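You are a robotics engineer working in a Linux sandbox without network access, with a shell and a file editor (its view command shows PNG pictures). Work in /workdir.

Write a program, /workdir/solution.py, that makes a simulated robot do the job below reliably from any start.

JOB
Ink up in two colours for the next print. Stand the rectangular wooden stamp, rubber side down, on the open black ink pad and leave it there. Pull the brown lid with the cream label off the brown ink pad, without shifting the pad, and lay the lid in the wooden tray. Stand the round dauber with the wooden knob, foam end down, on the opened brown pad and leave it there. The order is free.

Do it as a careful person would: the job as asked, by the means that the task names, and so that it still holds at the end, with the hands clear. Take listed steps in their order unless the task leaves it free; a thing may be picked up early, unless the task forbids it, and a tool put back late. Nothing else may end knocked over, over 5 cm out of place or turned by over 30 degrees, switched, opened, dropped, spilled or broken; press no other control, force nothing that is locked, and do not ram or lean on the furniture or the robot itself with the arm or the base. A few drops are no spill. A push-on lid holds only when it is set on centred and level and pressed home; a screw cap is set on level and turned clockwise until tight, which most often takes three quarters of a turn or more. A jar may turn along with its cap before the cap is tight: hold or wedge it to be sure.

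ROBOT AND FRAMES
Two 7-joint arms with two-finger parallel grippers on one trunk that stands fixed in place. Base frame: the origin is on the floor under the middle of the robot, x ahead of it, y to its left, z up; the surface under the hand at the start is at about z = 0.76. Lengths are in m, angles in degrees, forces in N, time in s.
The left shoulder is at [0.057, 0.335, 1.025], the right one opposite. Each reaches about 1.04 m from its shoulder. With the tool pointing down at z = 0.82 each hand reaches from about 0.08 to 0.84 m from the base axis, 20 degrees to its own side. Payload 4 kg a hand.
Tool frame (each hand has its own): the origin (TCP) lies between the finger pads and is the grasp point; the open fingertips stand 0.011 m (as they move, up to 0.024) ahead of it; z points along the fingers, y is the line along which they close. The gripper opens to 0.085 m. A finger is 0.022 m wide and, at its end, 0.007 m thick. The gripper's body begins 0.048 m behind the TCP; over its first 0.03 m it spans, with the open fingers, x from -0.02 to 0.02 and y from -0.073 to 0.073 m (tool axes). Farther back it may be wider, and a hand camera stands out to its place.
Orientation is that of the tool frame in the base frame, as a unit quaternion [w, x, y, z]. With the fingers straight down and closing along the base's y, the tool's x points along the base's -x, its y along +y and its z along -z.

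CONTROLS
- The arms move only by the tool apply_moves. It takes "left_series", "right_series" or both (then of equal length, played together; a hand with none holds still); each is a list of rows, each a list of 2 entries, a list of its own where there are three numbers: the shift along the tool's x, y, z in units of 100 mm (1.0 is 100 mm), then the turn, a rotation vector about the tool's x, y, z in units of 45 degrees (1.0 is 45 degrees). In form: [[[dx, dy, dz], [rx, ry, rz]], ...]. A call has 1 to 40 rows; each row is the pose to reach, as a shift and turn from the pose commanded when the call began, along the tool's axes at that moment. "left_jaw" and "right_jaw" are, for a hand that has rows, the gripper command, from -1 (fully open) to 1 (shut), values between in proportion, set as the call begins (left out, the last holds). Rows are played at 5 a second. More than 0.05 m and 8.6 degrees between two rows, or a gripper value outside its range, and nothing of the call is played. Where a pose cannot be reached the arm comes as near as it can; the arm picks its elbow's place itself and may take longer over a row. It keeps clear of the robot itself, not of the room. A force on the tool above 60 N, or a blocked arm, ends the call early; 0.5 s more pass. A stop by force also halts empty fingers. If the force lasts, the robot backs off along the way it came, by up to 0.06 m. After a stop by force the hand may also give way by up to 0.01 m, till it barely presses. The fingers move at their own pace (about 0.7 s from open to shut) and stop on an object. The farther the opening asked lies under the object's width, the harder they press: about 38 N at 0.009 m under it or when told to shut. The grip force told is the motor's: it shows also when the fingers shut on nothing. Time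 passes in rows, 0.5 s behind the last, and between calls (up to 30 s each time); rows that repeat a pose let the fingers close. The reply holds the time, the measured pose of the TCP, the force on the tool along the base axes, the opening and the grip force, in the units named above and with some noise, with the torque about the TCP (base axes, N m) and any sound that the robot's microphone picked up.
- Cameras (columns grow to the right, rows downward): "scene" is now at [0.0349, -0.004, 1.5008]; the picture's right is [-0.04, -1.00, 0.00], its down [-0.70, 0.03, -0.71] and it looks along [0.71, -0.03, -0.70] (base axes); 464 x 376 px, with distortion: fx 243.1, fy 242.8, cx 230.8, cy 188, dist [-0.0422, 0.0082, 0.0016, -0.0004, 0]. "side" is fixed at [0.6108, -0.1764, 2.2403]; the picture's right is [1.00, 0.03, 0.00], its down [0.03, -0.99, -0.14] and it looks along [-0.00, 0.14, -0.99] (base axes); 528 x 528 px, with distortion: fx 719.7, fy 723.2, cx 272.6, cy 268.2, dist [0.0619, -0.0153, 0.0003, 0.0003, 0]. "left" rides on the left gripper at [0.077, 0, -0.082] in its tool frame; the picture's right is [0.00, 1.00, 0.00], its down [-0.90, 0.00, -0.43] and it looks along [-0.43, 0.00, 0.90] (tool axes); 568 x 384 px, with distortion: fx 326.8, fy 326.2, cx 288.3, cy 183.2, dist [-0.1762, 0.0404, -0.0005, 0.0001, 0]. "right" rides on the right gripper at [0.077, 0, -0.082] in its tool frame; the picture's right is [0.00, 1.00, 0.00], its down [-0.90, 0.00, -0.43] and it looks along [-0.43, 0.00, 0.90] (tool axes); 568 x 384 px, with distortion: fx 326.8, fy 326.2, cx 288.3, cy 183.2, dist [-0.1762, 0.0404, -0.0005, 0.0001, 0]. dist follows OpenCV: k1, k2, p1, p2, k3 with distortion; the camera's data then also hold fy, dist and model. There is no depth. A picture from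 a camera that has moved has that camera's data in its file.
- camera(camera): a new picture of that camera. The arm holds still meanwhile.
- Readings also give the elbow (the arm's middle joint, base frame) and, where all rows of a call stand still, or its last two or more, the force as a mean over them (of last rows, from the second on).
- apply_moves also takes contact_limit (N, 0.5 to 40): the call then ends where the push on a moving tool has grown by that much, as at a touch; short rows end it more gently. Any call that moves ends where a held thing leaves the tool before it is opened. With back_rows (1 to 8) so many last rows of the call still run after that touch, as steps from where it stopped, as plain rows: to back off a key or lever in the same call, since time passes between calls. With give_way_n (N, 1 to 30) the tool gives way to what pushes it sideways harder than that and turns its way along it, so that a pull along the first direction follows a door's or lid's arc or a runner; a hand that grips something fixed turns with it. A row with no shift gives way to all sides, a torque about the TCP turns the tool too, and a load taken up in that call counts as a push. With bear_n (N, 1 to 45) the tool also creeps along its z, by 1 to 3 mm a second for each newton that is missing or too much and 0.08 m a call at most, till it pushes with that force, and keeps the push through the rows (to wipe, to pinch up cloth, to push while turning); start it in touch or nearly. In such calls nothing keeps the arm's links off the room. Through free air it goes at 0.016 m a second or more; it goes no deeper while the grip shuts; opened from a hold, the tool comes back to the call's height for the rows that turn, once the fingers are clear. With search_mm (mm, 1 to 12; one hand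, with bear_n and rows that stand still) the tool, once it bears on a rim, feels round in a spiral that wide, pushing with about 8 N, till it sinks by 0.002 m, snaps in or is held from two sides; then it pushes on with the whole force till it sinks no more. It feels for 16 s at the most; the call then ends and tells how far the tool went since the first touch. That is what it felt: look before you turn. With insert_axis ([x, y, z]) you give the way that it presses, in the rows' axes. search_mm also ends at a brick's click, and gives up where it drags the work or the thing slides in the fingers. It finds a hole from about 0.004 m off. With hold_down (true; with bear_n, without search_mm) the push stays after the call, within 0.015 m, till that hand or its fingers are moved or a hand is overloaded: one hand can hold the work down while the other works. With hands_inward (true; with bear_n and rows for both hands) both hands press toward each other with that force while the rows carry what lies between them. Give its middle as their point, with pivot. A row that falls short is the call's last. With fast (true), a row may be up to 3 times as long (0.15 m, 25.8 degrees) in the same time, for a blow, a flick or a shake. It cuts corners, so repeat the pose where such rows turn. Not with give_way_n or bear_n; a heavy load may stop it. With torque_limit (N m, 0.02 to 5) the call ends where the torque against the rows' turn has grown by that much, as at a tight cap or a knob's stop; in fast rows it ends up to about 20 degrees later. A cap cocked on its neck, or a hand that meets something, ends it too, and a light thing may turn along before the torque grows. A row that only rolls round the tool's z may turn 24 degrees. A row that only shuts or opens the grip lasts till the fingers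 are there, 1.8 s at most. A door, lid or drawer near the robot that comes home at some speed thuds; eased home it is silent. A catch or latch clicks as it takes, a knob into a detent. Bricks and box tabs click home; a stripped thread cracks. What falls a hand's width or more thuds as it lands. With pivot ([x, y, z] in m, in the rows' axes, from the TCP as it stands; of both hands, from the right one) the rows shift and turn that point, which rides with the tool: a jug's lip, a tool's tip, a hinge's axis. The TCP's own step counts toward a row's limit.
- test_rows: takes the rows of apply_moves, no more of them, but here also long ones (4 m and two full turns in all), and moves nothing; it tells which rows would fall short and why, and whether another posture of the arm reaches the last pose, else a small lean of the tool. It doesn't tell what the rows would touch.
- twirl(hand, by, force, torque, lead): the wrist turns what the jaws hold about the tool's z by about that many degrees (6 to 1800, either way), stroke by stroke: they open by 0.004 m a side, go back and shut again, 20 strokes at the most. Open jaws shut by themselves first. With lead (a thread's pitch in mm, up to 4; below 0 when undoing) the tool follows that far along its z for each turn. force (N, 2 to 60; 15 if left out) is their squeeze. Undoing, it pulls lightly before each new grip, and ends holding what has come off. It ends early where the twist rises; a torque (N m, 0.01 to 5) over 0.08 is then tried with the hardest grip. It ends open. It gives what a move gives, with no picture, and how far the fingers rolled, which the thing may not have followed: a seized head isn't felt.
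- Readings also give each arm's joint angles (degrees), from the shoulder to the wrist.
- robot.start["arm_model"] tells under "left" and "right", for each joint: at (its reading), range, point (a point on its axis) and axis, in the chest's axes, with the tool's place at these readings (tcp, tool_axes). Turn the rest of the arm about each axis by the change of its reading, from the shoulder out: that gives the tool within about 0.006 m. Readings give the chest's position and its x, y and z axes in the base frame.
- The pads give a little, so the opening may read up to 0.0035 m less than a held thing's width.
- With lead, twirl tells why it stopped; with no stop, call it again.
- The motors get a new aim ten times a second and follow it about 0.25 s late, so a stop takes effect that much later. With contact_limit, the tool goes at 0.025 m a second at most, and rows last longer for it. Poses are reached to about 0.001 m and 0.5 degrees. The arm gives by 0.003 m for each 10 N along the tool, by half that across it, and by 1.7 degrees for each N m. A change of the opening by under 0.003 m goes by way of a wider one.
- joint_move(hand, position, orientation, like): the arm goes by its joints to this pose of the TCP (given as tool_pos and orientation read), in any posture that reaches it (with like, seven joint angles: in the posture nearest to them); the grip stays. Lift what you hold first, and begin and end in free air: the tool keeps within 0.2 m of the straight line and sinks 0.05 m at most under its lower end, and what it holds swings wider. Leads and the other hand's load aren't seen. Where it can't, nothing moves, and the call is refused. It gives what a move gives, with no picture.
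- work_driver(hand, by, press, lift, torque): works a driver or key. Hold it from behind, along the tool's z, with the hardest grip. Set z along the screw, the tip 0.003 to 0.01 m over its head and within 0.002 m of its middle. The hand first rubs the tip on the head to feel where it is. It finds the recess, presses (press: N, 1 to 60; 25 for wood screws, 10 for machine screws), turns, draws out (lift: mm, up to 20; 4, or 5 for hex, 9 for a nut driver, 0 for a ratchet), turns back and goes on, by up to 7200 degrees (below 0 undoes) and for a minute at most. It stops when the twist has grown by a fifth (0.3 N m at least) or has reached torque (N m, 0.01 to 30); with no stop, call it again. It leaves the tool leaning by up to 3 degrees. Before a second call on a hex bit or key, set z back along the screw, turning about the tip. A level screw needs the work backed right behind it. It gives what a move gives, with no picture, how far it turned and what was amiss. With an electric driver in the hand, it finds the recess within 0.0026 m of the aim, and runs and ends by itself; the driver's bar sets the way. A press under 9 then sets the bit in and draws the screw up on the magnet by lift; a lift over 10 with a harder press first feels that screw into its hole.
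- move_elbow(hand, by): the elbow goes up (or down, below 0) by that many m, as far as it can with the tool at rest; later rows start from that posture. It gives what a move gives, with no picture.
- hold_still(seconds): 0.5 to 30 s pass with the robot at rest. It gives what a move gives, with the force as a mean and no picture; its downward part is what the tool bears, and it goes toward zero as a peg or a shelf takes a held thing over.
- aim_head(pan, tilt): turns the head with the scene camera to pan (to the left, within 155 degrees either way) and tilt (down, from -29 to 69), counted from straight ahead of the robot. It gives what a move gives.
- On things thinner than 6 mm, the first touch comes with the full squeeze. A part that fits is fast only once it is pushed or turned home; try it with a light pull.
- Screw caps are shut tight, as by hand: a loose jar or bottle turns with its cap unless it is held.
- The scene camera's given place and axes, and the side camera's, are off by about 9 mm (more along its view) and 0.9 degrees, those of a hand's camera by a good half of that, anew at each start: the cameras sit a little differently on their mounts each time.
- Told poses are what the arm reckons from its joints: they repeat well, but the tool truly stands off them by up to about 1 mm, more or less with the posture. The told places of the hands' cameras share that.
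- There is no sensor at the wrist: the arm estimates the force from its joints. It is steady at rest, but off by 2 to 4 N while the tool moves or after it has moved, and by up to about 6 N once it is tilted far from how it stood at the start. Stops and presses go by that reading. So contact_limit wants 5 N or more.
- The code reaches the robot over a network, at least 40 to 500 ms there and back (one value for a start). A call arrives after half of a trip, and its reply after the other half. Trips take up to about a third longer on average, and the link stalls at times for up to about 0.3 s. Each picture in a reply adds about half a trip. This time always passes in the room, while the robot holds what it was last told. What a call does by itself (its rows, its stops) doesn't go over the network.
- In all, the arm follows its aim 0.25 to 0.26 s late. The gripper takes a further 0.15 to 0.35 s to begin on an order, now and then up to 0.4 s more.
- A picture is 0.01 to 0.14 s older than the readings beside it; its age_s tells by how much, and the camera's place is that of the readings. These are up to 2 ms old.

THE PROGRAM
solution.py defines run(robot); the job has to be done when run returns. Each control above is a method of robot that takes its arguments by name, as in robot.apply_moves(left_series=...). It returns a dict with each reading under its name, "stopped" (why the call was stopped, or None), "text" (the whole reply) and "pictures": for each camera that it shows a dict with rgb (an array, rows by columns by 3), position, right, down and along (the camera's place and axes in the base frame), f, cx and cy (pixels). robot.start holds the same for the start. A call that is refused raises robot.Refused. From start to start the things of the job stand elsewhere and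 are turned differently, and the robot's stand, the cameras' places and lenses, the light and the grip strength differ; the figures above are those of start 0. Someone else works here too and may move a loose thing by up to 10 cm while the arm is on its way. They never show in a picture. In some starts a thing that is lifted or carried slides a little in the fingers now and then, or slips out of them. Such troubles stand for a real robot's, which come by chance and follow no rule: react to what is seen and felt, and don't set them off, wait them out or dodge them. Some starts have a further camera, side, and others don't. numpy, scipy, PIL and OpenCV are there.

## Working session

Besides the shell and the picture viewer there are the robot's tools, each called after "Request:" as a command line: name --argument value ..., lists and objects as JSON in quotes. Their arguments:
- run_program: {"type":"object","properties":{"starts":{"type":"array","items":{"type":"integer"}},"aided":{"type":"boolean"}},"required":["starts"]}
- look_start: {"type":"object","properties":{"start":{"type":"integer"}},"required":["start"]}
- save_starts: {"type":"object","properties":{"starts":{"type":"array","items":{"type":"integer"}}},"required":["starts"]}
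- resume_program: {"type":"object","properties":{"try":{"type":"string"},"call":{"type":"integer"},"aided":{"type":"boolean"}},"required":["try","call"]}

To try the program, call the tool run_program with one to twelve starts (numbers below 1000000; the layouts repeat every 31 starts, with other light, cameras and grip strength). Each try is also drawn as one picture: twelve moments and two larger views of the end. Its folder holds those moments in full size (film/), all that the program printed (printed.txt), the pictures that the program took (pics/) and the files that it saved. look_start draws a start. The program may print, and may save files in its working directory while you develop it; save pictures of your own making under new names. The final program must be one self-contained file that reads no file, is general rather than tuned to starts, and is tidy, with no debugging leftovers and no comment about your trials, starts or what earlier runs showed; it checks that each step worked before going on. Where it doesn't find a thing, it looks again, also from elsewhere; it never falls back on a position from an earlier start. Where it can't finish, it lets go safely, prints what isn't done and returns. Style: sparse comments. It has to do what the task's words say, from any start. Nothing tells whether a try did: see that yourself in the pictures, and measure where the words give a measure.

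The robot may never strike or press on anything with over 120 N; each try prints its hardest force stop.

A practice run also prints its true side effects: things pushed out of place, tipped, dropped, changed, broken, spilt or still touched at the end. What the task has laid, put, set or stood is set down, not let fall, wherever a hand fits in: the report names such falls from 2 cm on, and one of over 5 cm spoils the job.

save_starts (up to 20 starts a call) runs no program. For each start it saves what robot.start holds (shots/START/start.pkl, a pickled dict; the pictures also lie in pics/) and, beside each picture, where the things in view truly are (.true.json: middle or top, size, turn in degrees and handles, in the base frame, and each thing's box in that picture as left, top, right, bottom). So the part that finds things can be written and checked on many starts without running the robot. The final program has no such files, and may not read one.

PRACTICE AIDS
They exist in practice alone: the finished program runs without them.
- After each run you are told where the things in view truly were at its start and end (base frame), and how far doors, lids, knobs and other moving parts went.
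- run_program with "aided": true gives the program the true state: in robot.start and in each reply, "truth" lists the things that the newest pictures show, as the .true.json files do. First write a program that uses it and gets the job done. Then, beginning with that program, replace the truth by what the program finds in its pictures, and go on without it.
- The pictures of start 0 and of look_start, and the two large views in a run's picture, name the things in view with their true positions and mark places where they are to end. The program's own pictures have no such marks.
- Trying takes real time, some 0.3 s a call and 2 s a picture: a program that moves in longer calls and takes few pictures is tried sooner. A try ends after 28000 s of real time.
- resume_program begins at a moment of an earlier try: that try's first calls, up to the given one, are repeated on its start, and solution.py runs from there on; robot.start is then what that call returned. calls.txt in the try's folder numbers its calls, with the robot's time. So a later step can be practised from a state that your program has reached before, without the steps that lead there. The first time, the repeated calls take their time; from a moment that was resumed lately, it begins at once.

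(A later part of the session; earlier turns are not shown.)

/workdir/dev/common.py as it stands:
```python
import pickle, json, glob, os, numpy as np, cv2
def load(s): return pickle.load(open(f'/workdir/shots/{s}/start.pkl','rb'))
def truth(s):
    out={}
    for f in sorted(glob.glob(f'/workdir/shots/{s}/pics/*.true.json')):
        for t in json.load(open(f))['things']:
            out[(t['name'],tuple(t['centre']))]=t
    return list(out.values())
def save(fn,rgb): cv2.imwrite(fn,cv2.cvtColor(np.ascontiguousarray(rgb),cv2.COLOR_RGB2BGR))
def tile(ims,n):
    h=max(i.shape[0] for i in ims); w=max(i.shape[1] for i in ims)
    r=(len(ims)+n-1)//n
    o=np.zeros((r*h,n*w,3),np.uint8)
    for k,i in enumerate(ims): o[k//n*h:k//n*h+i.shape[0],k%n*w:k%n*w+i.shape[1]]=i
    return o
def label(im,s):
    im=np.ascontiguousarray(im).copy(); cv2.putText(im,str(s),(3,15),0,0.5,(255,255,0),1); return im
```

View /workdir/dev/side.png

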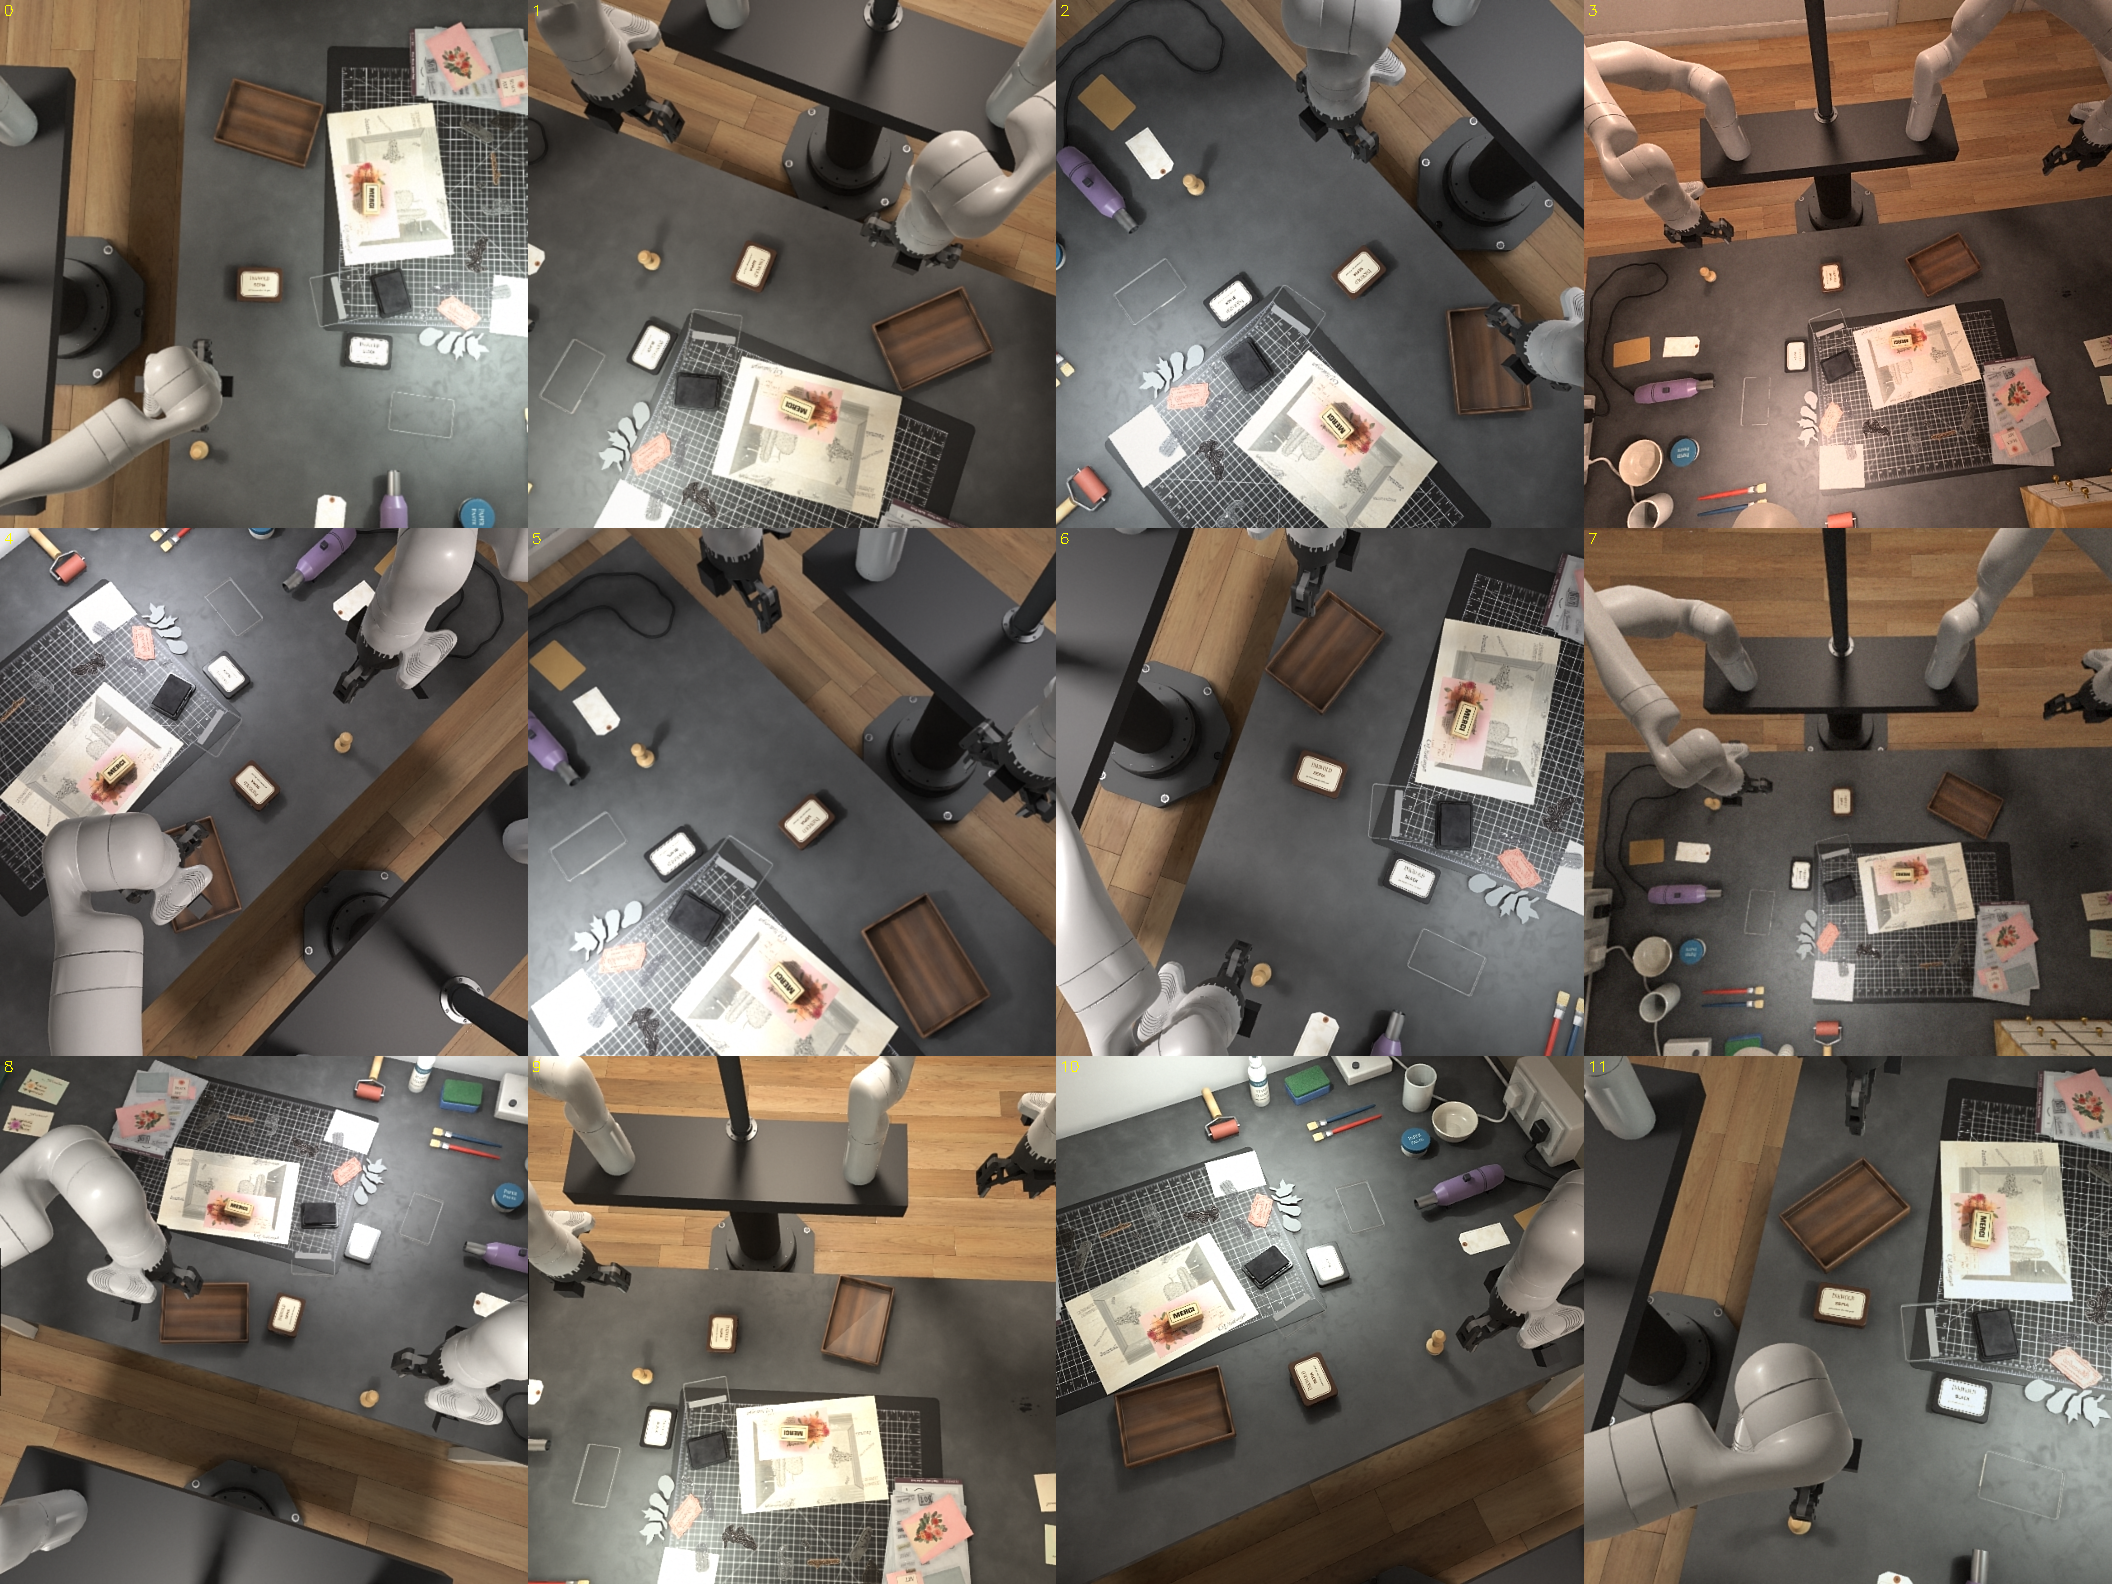

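View /workdir/dev/scene.png

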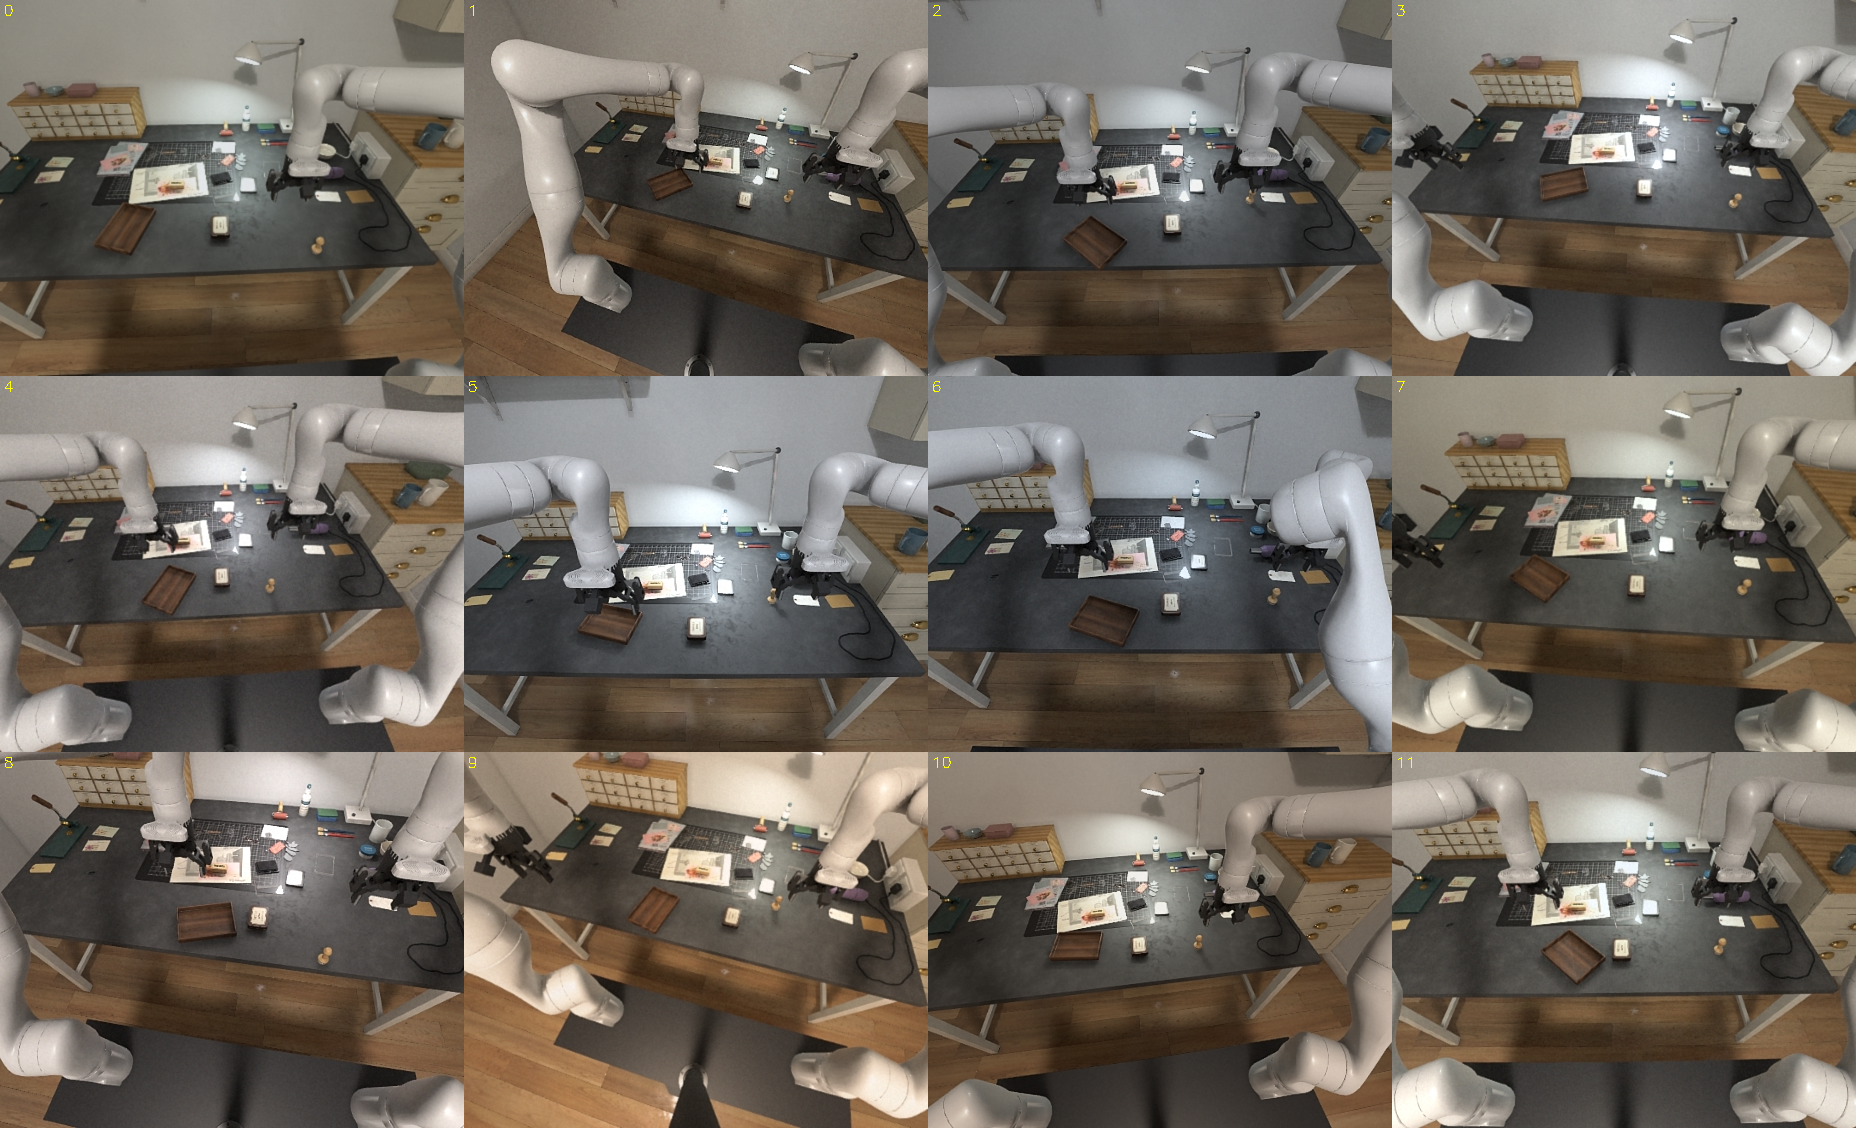

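```bash
cd /workdir; cat > dev/lib0.py <<'E'
import numpy as np, cv2, pickle
from scipy.spatial.transform import Rotation as Rot

def tool(yaw=0.0, tilt=0.0):
    """camera outward; tilt leans the fingers toward heading yaw"""
    R0 = np.diag([1.0, -1.0, -1.0])
    return Rot.from_euler('z', yaw, degrees=True).as_matrix() @ Rot.from_euler('y', -tilt, degrees=True).as_matrix() @ R0

def qmat(q): return Rot.from_quat([q[1], q[2], q[3], q[0]]).as_matrix()
def mquat(R):
    q = Rot.from_matrix(R).as_quat(); return [float(q[3]), float(q[0]), float(q[1]), float(q[2])]

class Bot:
    def __init__(s, robot):
        s.r = robot; s.last = robot.start; s.n = 0; s.log=[]
    def pose(s, h): return np.array(s.last[h+'_tool_pos'], float), qmat(s.last[h+'_orientation'])
    def rows(s, h, pts, step=0.045, turn=8.0):
        p0, R0 = s.pose(h); out = []; pa, Ra = p0, R0
        for p, R in pts:
            p = np.array(p, float)
            rv = Rot.from_matrix(Ra.T @ R).as_rotvec()
            n = max(1, int(np.ceil(max(np.linalg.norm(p-pa)/step, np.degrees(np.linalg.norm(rv))/turn))))
            for k in range(1, n+1):
                pk = pa+(p-pa)*k/n; Rk = Ra @ Rot.from_rotvec(rv*k/n).as_matrix()
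                out.append([(R0.T@(pk-p0)*10).tolist(), (Rot.from_matrix(R0.T@Rk).as_rotvec(degrees=True)/45).tolist()])
            pa, Ra = p, R
        return out
    def go(s, h, pts, jaw=None, step=0.045, turn=8.0, hold=0, **kw):
        rows = s.rows(h, pts, step, turn); rows += [rows[-1]]*hold
        a = {h+'_series': rows}
        if jaw is not None: a[h+'_jaw'] = jaw
        s.last = s.r.apply_moves(**a, **kw)
        s.show(h); return s.last
    def show(s,h):
        L=s.last
        print(h, 't', L['clock'], 'pos', L[h+'_tool_pos'], 'F', L[h+'_ft_force'], 'w', L[h+'_width'], 'g', L[h+'_grasp_force'], 'q', L[h+'_joint angles'], 'stop', L['stopped'], list(L.get('pictures',{})))
    def jaw(s, h, v, n=3):
        s.last = s.r.apply_moves(**{h+'_series': [[[0,0,0],[0,0,0]]]*n, h+'_jaw': v}); s.show(h)
    def jm(s, h, p, R, **kw):
        s.last = s.r.joint_move(hand=h, position=[float(x) for x in p], orientation=mquat(R), **kw); s.show(h)
    def pic(s, c, tag=''):
        s.last = s.r.camera(camera=c)
        pickle.dump({k:v for k,v in s.last.items()}, open(f'p{s.n:02d}_{c}_{tag}.pkl','wb')); s.n += 1
        return s.last['pictures'][c]
def find(T, name, near=None):
    c=[t for t in T if t['name']==name]
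    if near is not None: c.sort(key=lambda t: np.linalg.norm(np.array(t['centre'][:2])-near[:2]))
    return c[0]
E
cat > dev/e1.py <<'E'
def run(robot):
    b = Bot(robot)
    T = robot.start['truth']
    print(type(T), T if not isinstance(T,list) else T[:2])
    if isinstance(T,dict): T=T['things']
    pad = np.array(find(T,'sepia ink pad')['centre']); st=np.array(find(T,'wooden stamp')['centre'])
    bl=np.array(find(T,'black ink pad')['centre']); da=np.array(find(T,'ink dauber')['centre']); tr=np.array(find(T,'tray for finished cards')['centre'])
    b.jm('left',[0.45,0.45,1.0],tool(0,0)); print(b.last['text'])
    b.jm('right',[0.45,-0.45,1.0],tool(0,0))
    b.pic('scene','park'); print(b.last['text'])
    b.go('right',[(da+[0,0,0.12],tool(0,0))]); print(b.last['text'])
    b.pic('right','dauber')
    b.go('right',[(da+[0.05,0,0.06],tool(0,-20))]); b.pic('right','dauber')
    b.go('right',[(da+[0,0,0.2],tool(0,0)),(bl+[-0.06,0,0.12],tool(16,40))]); b.pic('right','black')
    b.go('right',[(bl+[-0.02,0,0.04],tool(16,40))]); b.pic('right','black')
    b.go('right',[(bl+[-0.06,0,0.15],tool(16,40)),([0.45,-0.45,1.0],tool(0,0))])
    b.go('left',[(tr+[0,0,0.2],tool(0,0))]); b.pic('left','tray')
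    b.go('left',[(st+[-0.06,0,0.12],tool(0,40))]); b.pic('left','stamp')
    b.go('left',[(st+[-0.03,0,0.05],tool(0,40))]); b.pic('left','stamp')
    b.go('left',[(st+[-0.06,0,0.12],tool(0,40)),(pad+[0,0,0.12],tool(0,0))]); b.pic('left','pad')
    b.go('left',[(pad+[0.04,0,0.08],tool(0,-30))]); b.pic('left','pad')
    b.go('left',[(pad+[0,0,0.06],tool(0,0))]); b.pic('left','pad')
    b.go('left',[([pad[0],pad[1],0.771+0.017],tool(0,0))],step=0.01,hold=2); b.pic('left','pad')
    b.jaw('left',1.0,6); b.pic('left','grip')
    for dz in (0.003,0.008,0.02,0.05):
        b.go('left',[([pad[0],pad[1],0.771+0.017+dz],tool(0,0))],step=0.002,hold=3); b.pic('left','lift'); print(b.last['text'])
        print([t for t in b.last['truth'] if 'pad' in t['name']])
    b.pic('scene','lift'); b.pic('side','lift')
E
cat dev/lib0.py dev/e1.py > solution.py
```

```text
(no output)
```

Request:
run_program --starts '[0]' --aided true

```text
start 0: the program crashed; ended at 14 s after 3 calls; force stops 0; side effects: none; picture: runs/003_start0/film.png
truly, at the start (base frame, m): wooden stamp middle [0.815, 0.183, 0.776], turned -90.0 degrees; black ink pad middle [0.859, -0.009, 0.771], turned -74.0 degrees; sepia ink pad middle [0.59, 0.0, 0.768], turned 0.0 degrees; tray for finished cards middle [0.599, 0.341, 0.772], turned 164.0 degrees; ink dauber middle [0.481, -0.329, 0.795], turned -6.0 degrees; ink pad lid middle [0.59, 0.0, 0.775], turned 0.0 degrees; square acrylic block middle [0.752, -0.021, 0.77], turned -77.0 degrees; long lettering stamp middle [0.752, -0.021, 0.764], turned 103.0 degrees; ink pad lid middle [0.814, -0.128, 0.766], turned -4.0 degrees; white tag middle [0.74, -0.46, 0.76], turned -96.0 degrees
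truly, at the end (base frame, m): wooden stamp middle [0.815, 0.183, 0.776], turned -90.0 degrees; black ink pad middle [0.859, -0.009, 0.771], turned -74.0 degrees; sepia ink pad middle [0.59, 0.0, 0.768], turned 0.0 degrees; tray for finished cards middle [0.599, 0.341, 0.772], turned 164.0 degrees; ink dauber middle [0.481, -0.329, 0.795], turned -6.0 degrees; heat tool cord middle [0.662, -0.646, 0.765]; white tag middle [0.74, -0.46, 0.76], turned -96.0 degrees; kraft backing card middle [0.735, -0.6, 0.76], turned -86.0 degrees; heat tool switch middle [0.86, -0.471, 0.82], slid to 0.0 (shut 0.0, open 0.012)
truly, parts that move: heat tool switch slides from 0 (shut) to 12 (open) mm: 0 at the start, 0 to 0 on the way, 0 at the end
<class 'list'> [{'name': 'wooden stamp', 'centre': [0.815, 0.183, 0.776], 'size': [0.066, 0.034, 0.025], 'yaw': -90.0, 'tilt': 0, 'foot_top_z': [0.763, 0.788]}, {'name': 'black ink pad', 'centre': [0.859, -0.009, 0.771], 'size': [0.092, 0.069, 0.017], 'yaw': -74.0, 'tilt': 0, 'foot_top_z': [0.762, 0.779]}]
left t 7.7 pos [0.4501, 0.4496, 1.0] F [1.7, -0.6, -0.2] w 0.0852 g 0.1 q [-48.6, 21.8, -43.7, 95.0, 16.0, 69.7, 1.1] stop None []
clock: 7.7
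left_tool_pos: [0.4501, 0.4496, 1.0]
left_orientation: [-0.001, 1.0, 0.002, -0.001]
left_ft_force: [1.7, -0.6, -0.2]
left_moment: [-0.05, 0.38, -0.05]
left_width: 0.0852
left_grasp_force: 0.1
left_joint angles: [-48.6, 21.8, -43.7, 95.0, 16.0, 69.7, 1.1]
left_elbow: [0.1551, 0.4491, 1.4169]
right_tool_pos: [0.5054, -0.1996, 1.0064]
right_orientation: [0.0, 0.0, 1.0, 0.0]
right_ft_force: [0.2, 0.2, -0.3]
right_moment: [-0.11, 0.07, -0.01]
right_width: 0.0852
right_grasp_force: 0.1
right_joint angles: [-14.1, 31.2, -49.8, 83.5, 24.0, 76.4, 142.8]
right_elbow: [0.2652, -0.39, 1.3869]
chest position: [-0.0, -0.0, 1.0249]
chest axes: [[1.0, 0.0, 0.0], [0.0, 1.0, 0.0], [0.0, 0.0, 1.0]]
head pan, tilt: [-2.5, 44.4]
right t 14.3 pos [0.4501, -0.4497, 0.9999] F [2.4, 0.0, -0.2] w 0.0852 g 0.0 q [8.9, 17.4, 34.7, 97.2, -10.7, 68.5, 28.6] stop None []
taken
Traceback (most recent call last):
  File "solution.py", line 59, in run
    b.go('right',[(da+[0,0,0.12],tool(0,0))]); print(b.last['text'])
    ~~~~^^^^^^^^^^^^^^^^^^^^^^^^^^^^^^^^^^^^^
  File "solution.py", line 29, in go
    rows = s.rows(h, pts, step, turn); rows += [rows[-1]]*hold
  File "solution.py", line 18, in rows
    p0, R0 = s.pose(h); out = []; pa, Ra = p0, R0
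             ~~~~~~^^^
  File "solution.py", line 16, in pose
    def pose(s, h): return np.array(s.last[h+'_tool_pos'], float), qmat(s.last[h+'_orientation'])
                                    ~~~~~~^^^^^^^^^^^^^^^
KeyError: 'right_tool_pos'
```

```bash
cd /workdir; python3 - <<'E'
s=open('dev/lib0.py').read()
s=s.replace("s.last = s.r.camera(camera=c)","s.last = {**s.last, **s.r.camera(camera=c)}")
open('dev/lib0.py','w').write(s)
E
cat dev/lib0.py dev/e1.py > solution.py; ls -R runs/003_start0
```

```text
runs/003_start0:
calls.txt
film
film.png
p00_scene_park.pkl
pics
printed.txt
solution.py

runs/003_start0/film:
00_0s.png
01_0s.png
02_8s.png
03_8s.png
04_8s.png
05_14s.png
06_14s.png
07_14s.png
08_14s.png
09_14s.png
10_14s.png
11_14s.png

runs/003_start0/pics:
000_left.json
000_left.png
000_right.json
000_right.png
000_scene.json
000_scene.png
000_side.json
000_side.png
005_scene.json
005_scene.png
```

Request:
run_program --starts '[0]' --aided true

```text
start 0: the program ran to its end; ended at 56 s after 38 calls; force stops 0; side effects: sepia pad was pushed out of place; sepia pad/cap is still touched; picture: runs/004_start0/film.png
truly, at the start (base frame, m): wooden stamp middle [0.815, 0.183, 0.776], turned -90.0 degrees; black ink pad middle [0.859, -0.009, 0.771], turned -74.0 degrees; sepia ink pad middle [0.59, 0.0, 0.768], turned 0.0 degrees; tray for finished cards middle [0.599, 0.341, 0.772], turned 164.0 degrees; ink dauber middle [0.481, -0.329, 0.795], turned -6.0 degrees; ink pad lid middle [0.59, 0.0, 0.775], turned 0.0 degrees; square acrylic block middle [0.752, -0.021, 0.77], turned -77.0 degrees; long lettering stamp middle [0.752, -0.021, 0.764], turned 103.0 degrees; ink pad lid middle [0.814, -0.128, 0.766], turned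 -4.0 degrees; white tag middle [0.74, -0.46, 0.76], turned -96.0 degrees
truly, at the end (base frame, m): wooden stamp middle [0.815, 0.183, 0.776], turned -90.0 degrees; black ink pad middle [0.859, -0.009, 0.771], turned -74.0 degrees; sepia ink pad middle [0.59, 0.0, 0.818], turned 0.0 degrees; tray for finished cards middle [0.599, 0.341, 0.772], turned 164.0 degrees; ink dauber middle [0.481, -0.329, 0.795], turned -6.0 degrees; ink pad lid middle [0.59, 0.0, 0.824], turned 0.0 degrees; square acrylic block middle [0.752, -0.021, 0.77], turned -77.0 degrees; long lettering stamp middle [0.752, -0.021, 0.764], turned 103.0 degrees; ink pad lid middle [0.814, -0.128, 0.766], turned -4.0 degrees; pink ledger card middle [0.815, 0.183, 0.763], turned -82.0 degrees; small monogram stamp middle [0.928, -0.049, 0.764], turned -106.0 degrees; scrap paper sheet middle [0.855, 0.223, 0.763], its own corners [[0.722, 0.369, 0.763], [0.765, 0.046, 0.763], [0.989, 0.076, 0.763], [0.946, 0.399, 0.763]], 100% lying open; grey pear stamp middle [0.94, -0.095, 0.765], turned -90.0 degrees; heat tool cord middle [0.662, -0.646, 0.765]; white tag middle [0.74, -0.46, 0.76], turned -96.0 degrees; postcard lettering stamp middle [0.971, 0.004, 0.764], turned -165.0 degrees
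truly, parts that move: heat tool switch slides from 0 (shut) to 12 (open) mm: 0 at the start, 0 to 0 on the way, 0 at the end
[0.092, 0.069, 0.017], 'yaw': 0.0, 'tilt': 0, 'foot_top_z': [0.761, 0.778]}, {'name': 'ink pad lid', 'centre': [0.59, 0.0, 0.776], 'size': [0.092, 0.069, 0.013], 'yaw': 0.0, 'tilt': 0, 'foot_top_z': [0.769, 0.782]}, {'name': 'ink pad lid', 'centre': [0.814, -0.128, 0.766], 'size': [0.092, 0.069, 0.013], 'yaw': -4.0, 'tilt': 0, 'foot_top_z': [0.76, 0.773]}]
left t 48.6 pos [0.5901, -0.0002, 0.7966] F [1.8, 1.7, -1.7] w 0.0692 g 37.5 q [18.8, 60.1, -30.8, 62.1, 29.4, 64.7, -48.5] stop None []
taken
[{'name': 'black ink pad', 'centre': [0.859, -0.009, 0.771], 'size': [0.092, 0.069, 0.017], 'yaw': -74.0, 'tilt': 0, 'foot_top_z': [0.762, 0.779]}, {'name': 'sepia ink pad', 'centre': [0.591, 0.0, 0.776], 'size': [0.092, 0.069, 0.017], 'yaw': 0.0, 'tilt': 0, 'foot_top_z': [0.768, 0.785]}, {'name': 'ink pad lid', 'centre': [0.591, 0.0, 0.783], 'size': [0.092, 0.069, 0.013], 'yaw': 0.0, 'tilt': 0, 'foot_top_z': [0.776, 0.789]}, {'name': 'ink pad lid', 'centre': [0.814, -0.128, 0.766], 'size': [0.092, 0.069, 0.013], 'yaw': -4.0, 'tilt': 0, 'foot_top_z': [0.76, 0.773]}]
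left t 51.2 pos [0.5902, -0.0004, 0.8082] F [-1.1, 2.1, -1.9] w 0.0692 g 37.6 q [19.2, 59.7, -30.8, 60.4, 28.8, 67.3, -48.0] stop None []
taken
[{'name': 'black ink pad', 'centre': [0.859, -0.009, 0.771], 'size': [0.092, 0.069, 0.017], 'yaw': -74.0, 'tilt': 0, 'foot_top_z': [0.762, 0.779]}, {'name': 'sepia ink pad', 'centre': [0.59, 0.0, 0.788], 'size': [0.092, 0.069, 0.017], 'yaw': 0.0, 'tilt': 1, 'foot_top_z': [0.779, 0.797]}, {'name': 'ink pad lid', 'centre': [0.59, 0.0, 0.794], 'size': [0.092, 0.069, 0.013], 'yaw': 0.0, 'tilt': 1, 'foot_top_z': [0.787, 0.801]}, {'name': 'ink pad lid', 'centre': [0.814, -0.128, 0.766], 'size': [0.092, 0.069, 0.013], 'yaw': -4.0, 'tilt': 0, 'foot_top_z': [0.76, 0.773]}]
left t 55.5 pos [0.59, 0.0001, 0.838] F [-0.7, 0.8, -3.6] w 0.0692 g 37.2 q [18.9, 57.2, -31.2, 60.0, 27.7, 69.4, -47.7] stop None []
taken
[{'name': 'black ink pad', 'centre': [0.859, -0.009, 0.771], 'size': [0.092, 0.069, 0.017], 'yaw': -74.0, 'tilt': 0, 'foot_top_z': [0.762, 0.779]}, {'name': 'sepia ink pad', 'centre': [0.59, 0.0, 0.818], 'size': [0.092, 0.069, 0.017], 'yaw': 0.0, 'tilt': 0, 'foot_top_z': [0.809, 0.826]}, {'name': 'ink pad lid', 'centre': [0.59, 0.0, 0.824], 'size': [0.092, 0.069, 0.013], 'yaw': 0.0, 'tilt': 0, 'foot_top_z': [0.817, 0.83]}, {'name': 'ink pad lid', 'centre': [0.814, -0.128, 0.766], 'size': [0.092, 0.069, 0.013], 'yaw': -4.0, 'tilt': 0, 'foot_top_z': [0.76, 0.773]}]
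```

```bash
cd /workdir; cut -c1-220 runs/004_start0/printed.txt | grep -v '^\[' | head -150; cat runs/004_start0/calls.txt | cut -c1-150; cat > dev/sheet.py <<'E'
import sys; sys.path.insert(0,'/workdir/dev')
from common import *
d=sys.argv[1]; fs=sorted(glob.glob(d+'/p*.pkl'))
a=int(sys.argv[2]) if len(sys.argv)>2 else 0; b=int(sys.argv[3]) if len(sys.argv)>3 else 99
ims=[]
for f in fs[a:b]:
    r=pickle.load(open(f,'rb')); c=os.path.basename(f).split('_')[1]
    ims.append(label(r['pictures'][c]['rgb'],os.path.basename(f)))
save('/workdir/dev/sheet.png',tile(ims,3))
E
python3 dev/sheet.py runs/004_start0 1 13
```

```text
<class 'list'> [{'name': 'wooden stamp', 'centre': [0.815, 0.183, 0.776], 'size': [0.066, 0.034, 0.025], 'yaw': -90.0, 'tilt': 0, 'foot_top_z': [0.763, 0.788]}, {'name': 'black ink pad', 'centre': [0.859, -0.009, 0.771],
left t 7.7 pos [0.4501, 0.4496, 1.0] F [1.7, -0.6, -0.2] w 0.0852 g 0.1 q [-48.6, 21.8, -43.7, 95.0, 16.0, 69.7, 1.1] stop None []
clock: 7.7
left_tool_pos: [0.4501, 0.4496, 1.0]
left_orientation: [-0.001, 1.0, 0.002, -0.001]
left_ft_force: [1.7, -0.6, -0.2]
left_moment: [-0.05, 0.38, -0.05]
left_width: 0.0852
left_grasp_force: 0.1
left_joint angles: [-48.6, 21.8, -43.7, 95.0, 16.0, 69.7, 1.1]
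left_elbow: [0.1551, 0.4491, 1.4169]
right_tool_pos: [0.5054, -0.1996, 1.0064]
right_orientation: [0.0, 0.0, 1.0, 0.0]
right_ft_force: [0.2, 0.2, -0.3]
right_moment: [-0.11, 0.07, -0.01]
right_width: 0.0852
right_grasp_force: 0.1
right_joint angles: [-14.1, 31.2, -49.8, 83.5, 24.0, 76.4, 142.8]
right_elbow: [0.2652, -0.39, 1.3869]
chest position: [-0.0, -0.0, 1.0249]
chest axes: [[1.0, 0.0, 0.0], [0.0, 1.0, 0.0], [0.0, 0.0, 1.0]]
head pan, tilt: [-2.5, 44.4]
right t 14.3 pos [0.4501, -0.4497, 0.9999] F [2.4, 0.0, -0.2] w 0.0852 g 0.0 q [8.9, 17.4, 34.7, 97.2, -10.7, 68.5, 28.6] stop None []
taken
right t 15.8 pos [0.4812, -0.329, 0.9148] F [1.5, -1.6, -0.2] w 0.0852 g 0.1 q [20.8, 25.1, 28.9, 103.2, -14.1, 55.7, 13.8] stop None []
clock: 15.8
left_tool_pos: [0.4501, 0.4497, 1.0]
left_orientation: [-0.001, 1.0, 0.002, -0.001]
left_ft_force: [-1.2, -0.2, -1.6]
left_moment: [0.01, -0.25, -0.2]
left_width: 0.0852
left_grasp_force: 0.1
left_joint angles: [-48.6, 21.8, -43.7, 95.0, 16.0, 69.7, 1.1]
left_elbow: [0.1551, 0.4491, 1.4169]
right_tool_pos: [0.4812, -0.329, 0.9148]
right_orientation: [0.002, 1.0, -0.001, -0.004]
right_ft_force: [1.5, -1.6, -0.2]
right_moment: [0.17, 0.17, -0.02]
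right_width: 0.0852
right_grasp_force: 0.1
right_joint angles: [20.8, 25.1, 28.9, 103.2, -14.1, 55.7, 13.8]
right_elbow: [0.2318, -0.2711, 1.4041]
right joints allow a turn about the tool's z of: [240.0, -240.0]
chest position: [-0.0, -0.0, 1.0249]
chest axes: [[1.0, 0.0, 0.0], [0.0, 1.0, 0.0], [0.0, 0.0, 1.0]]
head pan, tilt: [-2.5, 44.4]
right t 17.2 pos [0.5302, -0.3289, 0.8554] F [2.7, -0.9, 1.2] w 0.0852 g 0.0 q [13.1, 48.5, 25.4, 75.3, -16.5, 80.2, 13.6] stop None []
right t 21.7 pos [0.8, -0.0105, 0.8918] F [2.2, 1.9, -1.9] w 0.0852 g 0.1 q [34.7, 53.2, 19.4, 67.1, -20.2, 22.4, 3.7] stop None []
right t 22.9 pos [0.8403, -0.0087, 0.8121] F [2.1, 1.1, -1.6] w 0.0852 g 0.1 q [32.0, 64.2, 19.1, 58.3, -25.2, 20.2, 7.0] stop None []
right t 27.8 pos [0.4492, -0.4481, 1.0009] F [1.9, -1.5, -0.9] w 0.0852 g 0.1 q [7.2, 17.0, 31.8, 97.2, -9.4, 68.5, 26.9] stop None []
left t 30.1 pos [0.5986, 0.341, 0.9732] F [-0.5, -0.8, -0.8] w 0.0852 g 0.0 q [-21.2, 39.7, -38.7, 71.3, 24.2, 76.9, -16.0] stop None []
left t 32.2 pos [0.7538, 0.1841, 0.8962] F [0.5, 1.1, -2.0] w 0.0852 g 0.0 q [11.5, 41.9, -7.7, 89.4, 58.0, 17.5, -67.1] stop None []
left t 34.1 pos [0.7859, 0.1809, 0.8258] F [1.2, -0.9, 0.5] w 0.0852 g 0.1 q [15.7, 51.3, 0.0, 84.4, 62.4, 11.4, -73.9] stop None []
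left t 36.5 pos [0.5893, 0.0002, 0.8883] F [-0.2, -0.5, 0.5] w 0.0852 g 0.0 q [18.8, 54.3, -32.9, 56.6, 27.2, 75.6, -46.7] stop None []
left t 38.4 pos [0.6124, -0.0004, 0.8647] F [-1.4, 0.8, 0.6] w 0.0852 g 0.0 q [26.0, 77.9, -32.1, 5.4, 22.9, 112.0, -31.1] stop None []
left t 40.2 pos [0.5903, 0.0006, 0.8278] F [1.7, 0.5, -1.6] w 0.0852 g 0.2 q [18.4, 58.3, -32.1, 60.2, 28.9, 68.8, -48.0] stop None []
left t 42.2 pos [0.5894, 0.0002, 0.7885] F [1.5, 1.9, -0.2] w 0.0852 g 0.0 q [18.8, 60.7, -30.7, 62.6, 29.7, 63.8, -49.0] stop None []
left t 44.7 pos [0.5896, 0.0001, 0.7889] F [2.5, 3.0, 2.8] w 0.0692 g 37.8 q [18.8, 60.7, -30.6, 62.6, 29.6, 63.8, -49.2] stop None []
left t 46.5 pos [0.5896, 0.0003, 0.7895] F [0.4, 0.3, -0.7] w 0.0692 g 37.6 q [18.8, 60.6, -30.6, 62.5, 29.6, 63.9, -49.2] stop None []
taken
left t 48.6 pos [0.5901, -0.0002, 0.7966] F [1.8, 1.7, -1.7] w 0.0692 g 37.5 q [18.8, 60.1, -30.8, 62.1, 29.4, 64.7, -48.5] stop None []
taken
left t 51.2 pos [0.5902, -0.0004, 0.8082] F [-1.1, 2.1, -1.9] w 0.0692 g 37.6 q [19.2, 59.7, -30.8, 60.4, 28.8, 67.3, -48.0] stop None []
taken
left t 55.5 pos [0.59, 0.0001, 0.838] F [-0.7, 0.8, -3.6] w 0.0692 g 37.2 q [18.9, 57.2, -31.2, 60.0, 27.7, 69.4, -47.7] stop None []
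taken
1 7.7 s joint_move
2 14.3 s joint_move
3 14.4 s camera
4 15.8 s apply_moves
5 15.9 s camera
6 17.2 s apply_moves
7 17.3 s camera
8 21.7 s apply_moves
9 21.8 s camera
10 22.9 s apply_moves
11 23.0 s camera
12 27.8 s apply_moves
13 30.1 s apply_moves
14 30.2 s camera
15 32.2 s apply_moves
16 32.3 s camera
17 34.1 s apply_moves
18 34.2 s camera
19 36.5 s apply_moves
20 36.6 s camera
21 38.4 s apply_moves
22 38.5 s camera
23 40.2 s apply_moves
24 40.3 s camera
25 42.2 s apply_moves
26 42.3 s camera
27 44.7 s apply_moves
28 44.8 s camera
29 46.5 s apply_moves
30 46.6 s camera
31 48.6 s apply_moves
32 48.7 s camera
33 51.2 s apply_moves
34 51.3 s camera
35 55.5 s apply_moves
36 55.8 s camera
37 56.0 s camera
38 56.1 s camera
```

View /workdir/dev/sheet.png

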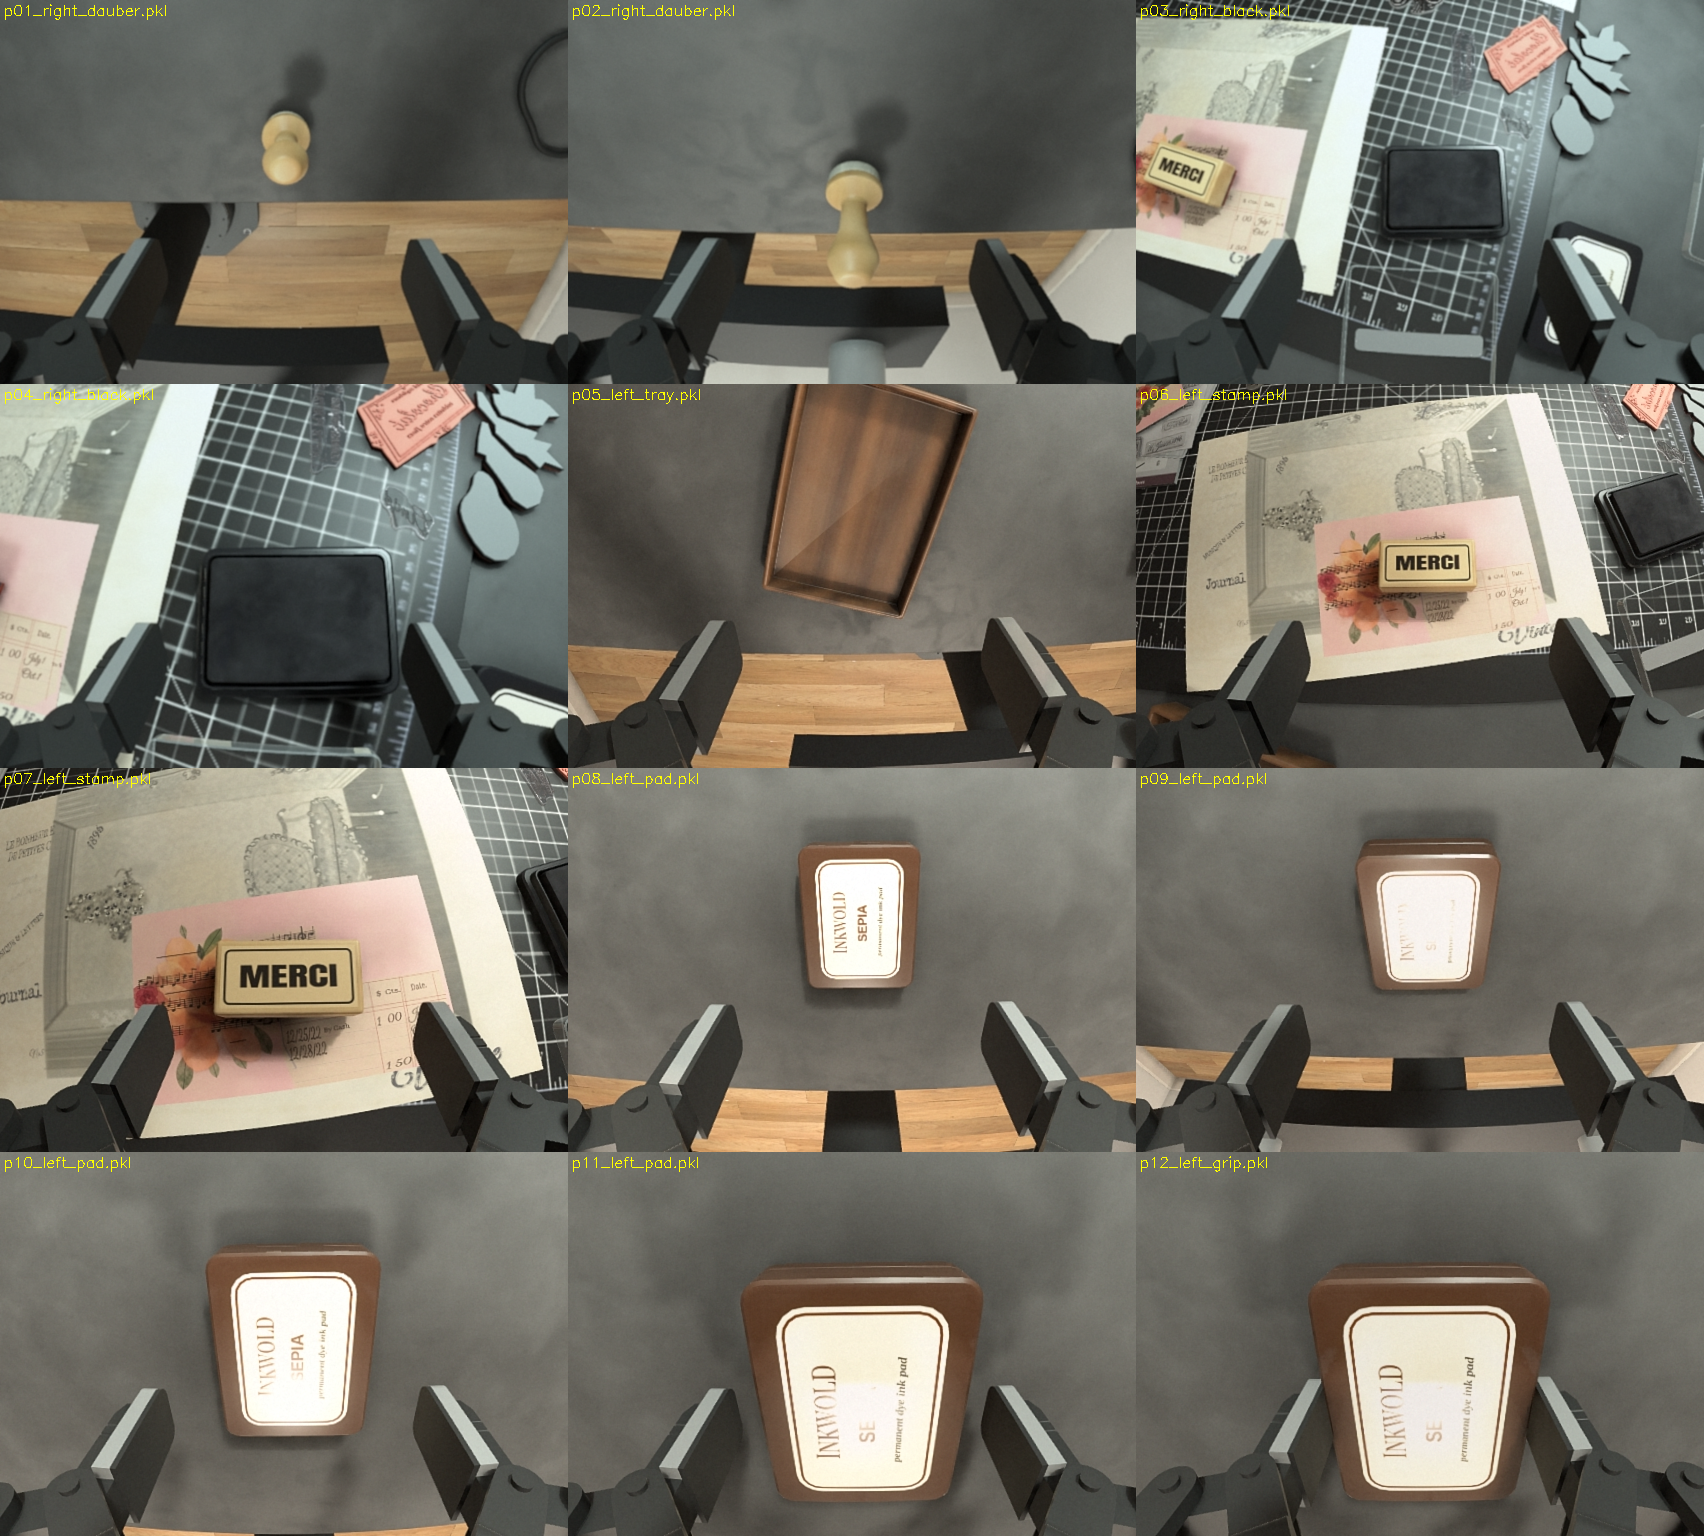

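```bash
cd /workdir/dev; python3 -c "
from common import *
def g(n):
    f=glob.glob(f'../runs/004_start0/p{n:02d}*.pkl')[0]; c=os.path.basename(f).split('_')[1]; return pickle.load(open(f,'rb'))['pictures'][c]['rgb']
def z(im,x0,y0,x1,y1,k,gam=1): 
    c=cv2.resize(im[y0:y1,x0:x1],None,fx=k,fy=k,interpolation=cv2.INTER_CUBIC); return (255*(c/255.)**gam).astype(np.uint8)
save('sheet.png',tile([z(g(9),200,50,380,170,4),z(g(12),160,90,430,270,2.66),z(g(6),440,70,568,200,4,0.5),z(g(4),180,150,420,330,3,0.5),z(g(2),220,150,350,300,3.5),z(g(15),100,90,460,384,2)],2))
"
```

```text
(no output)
```

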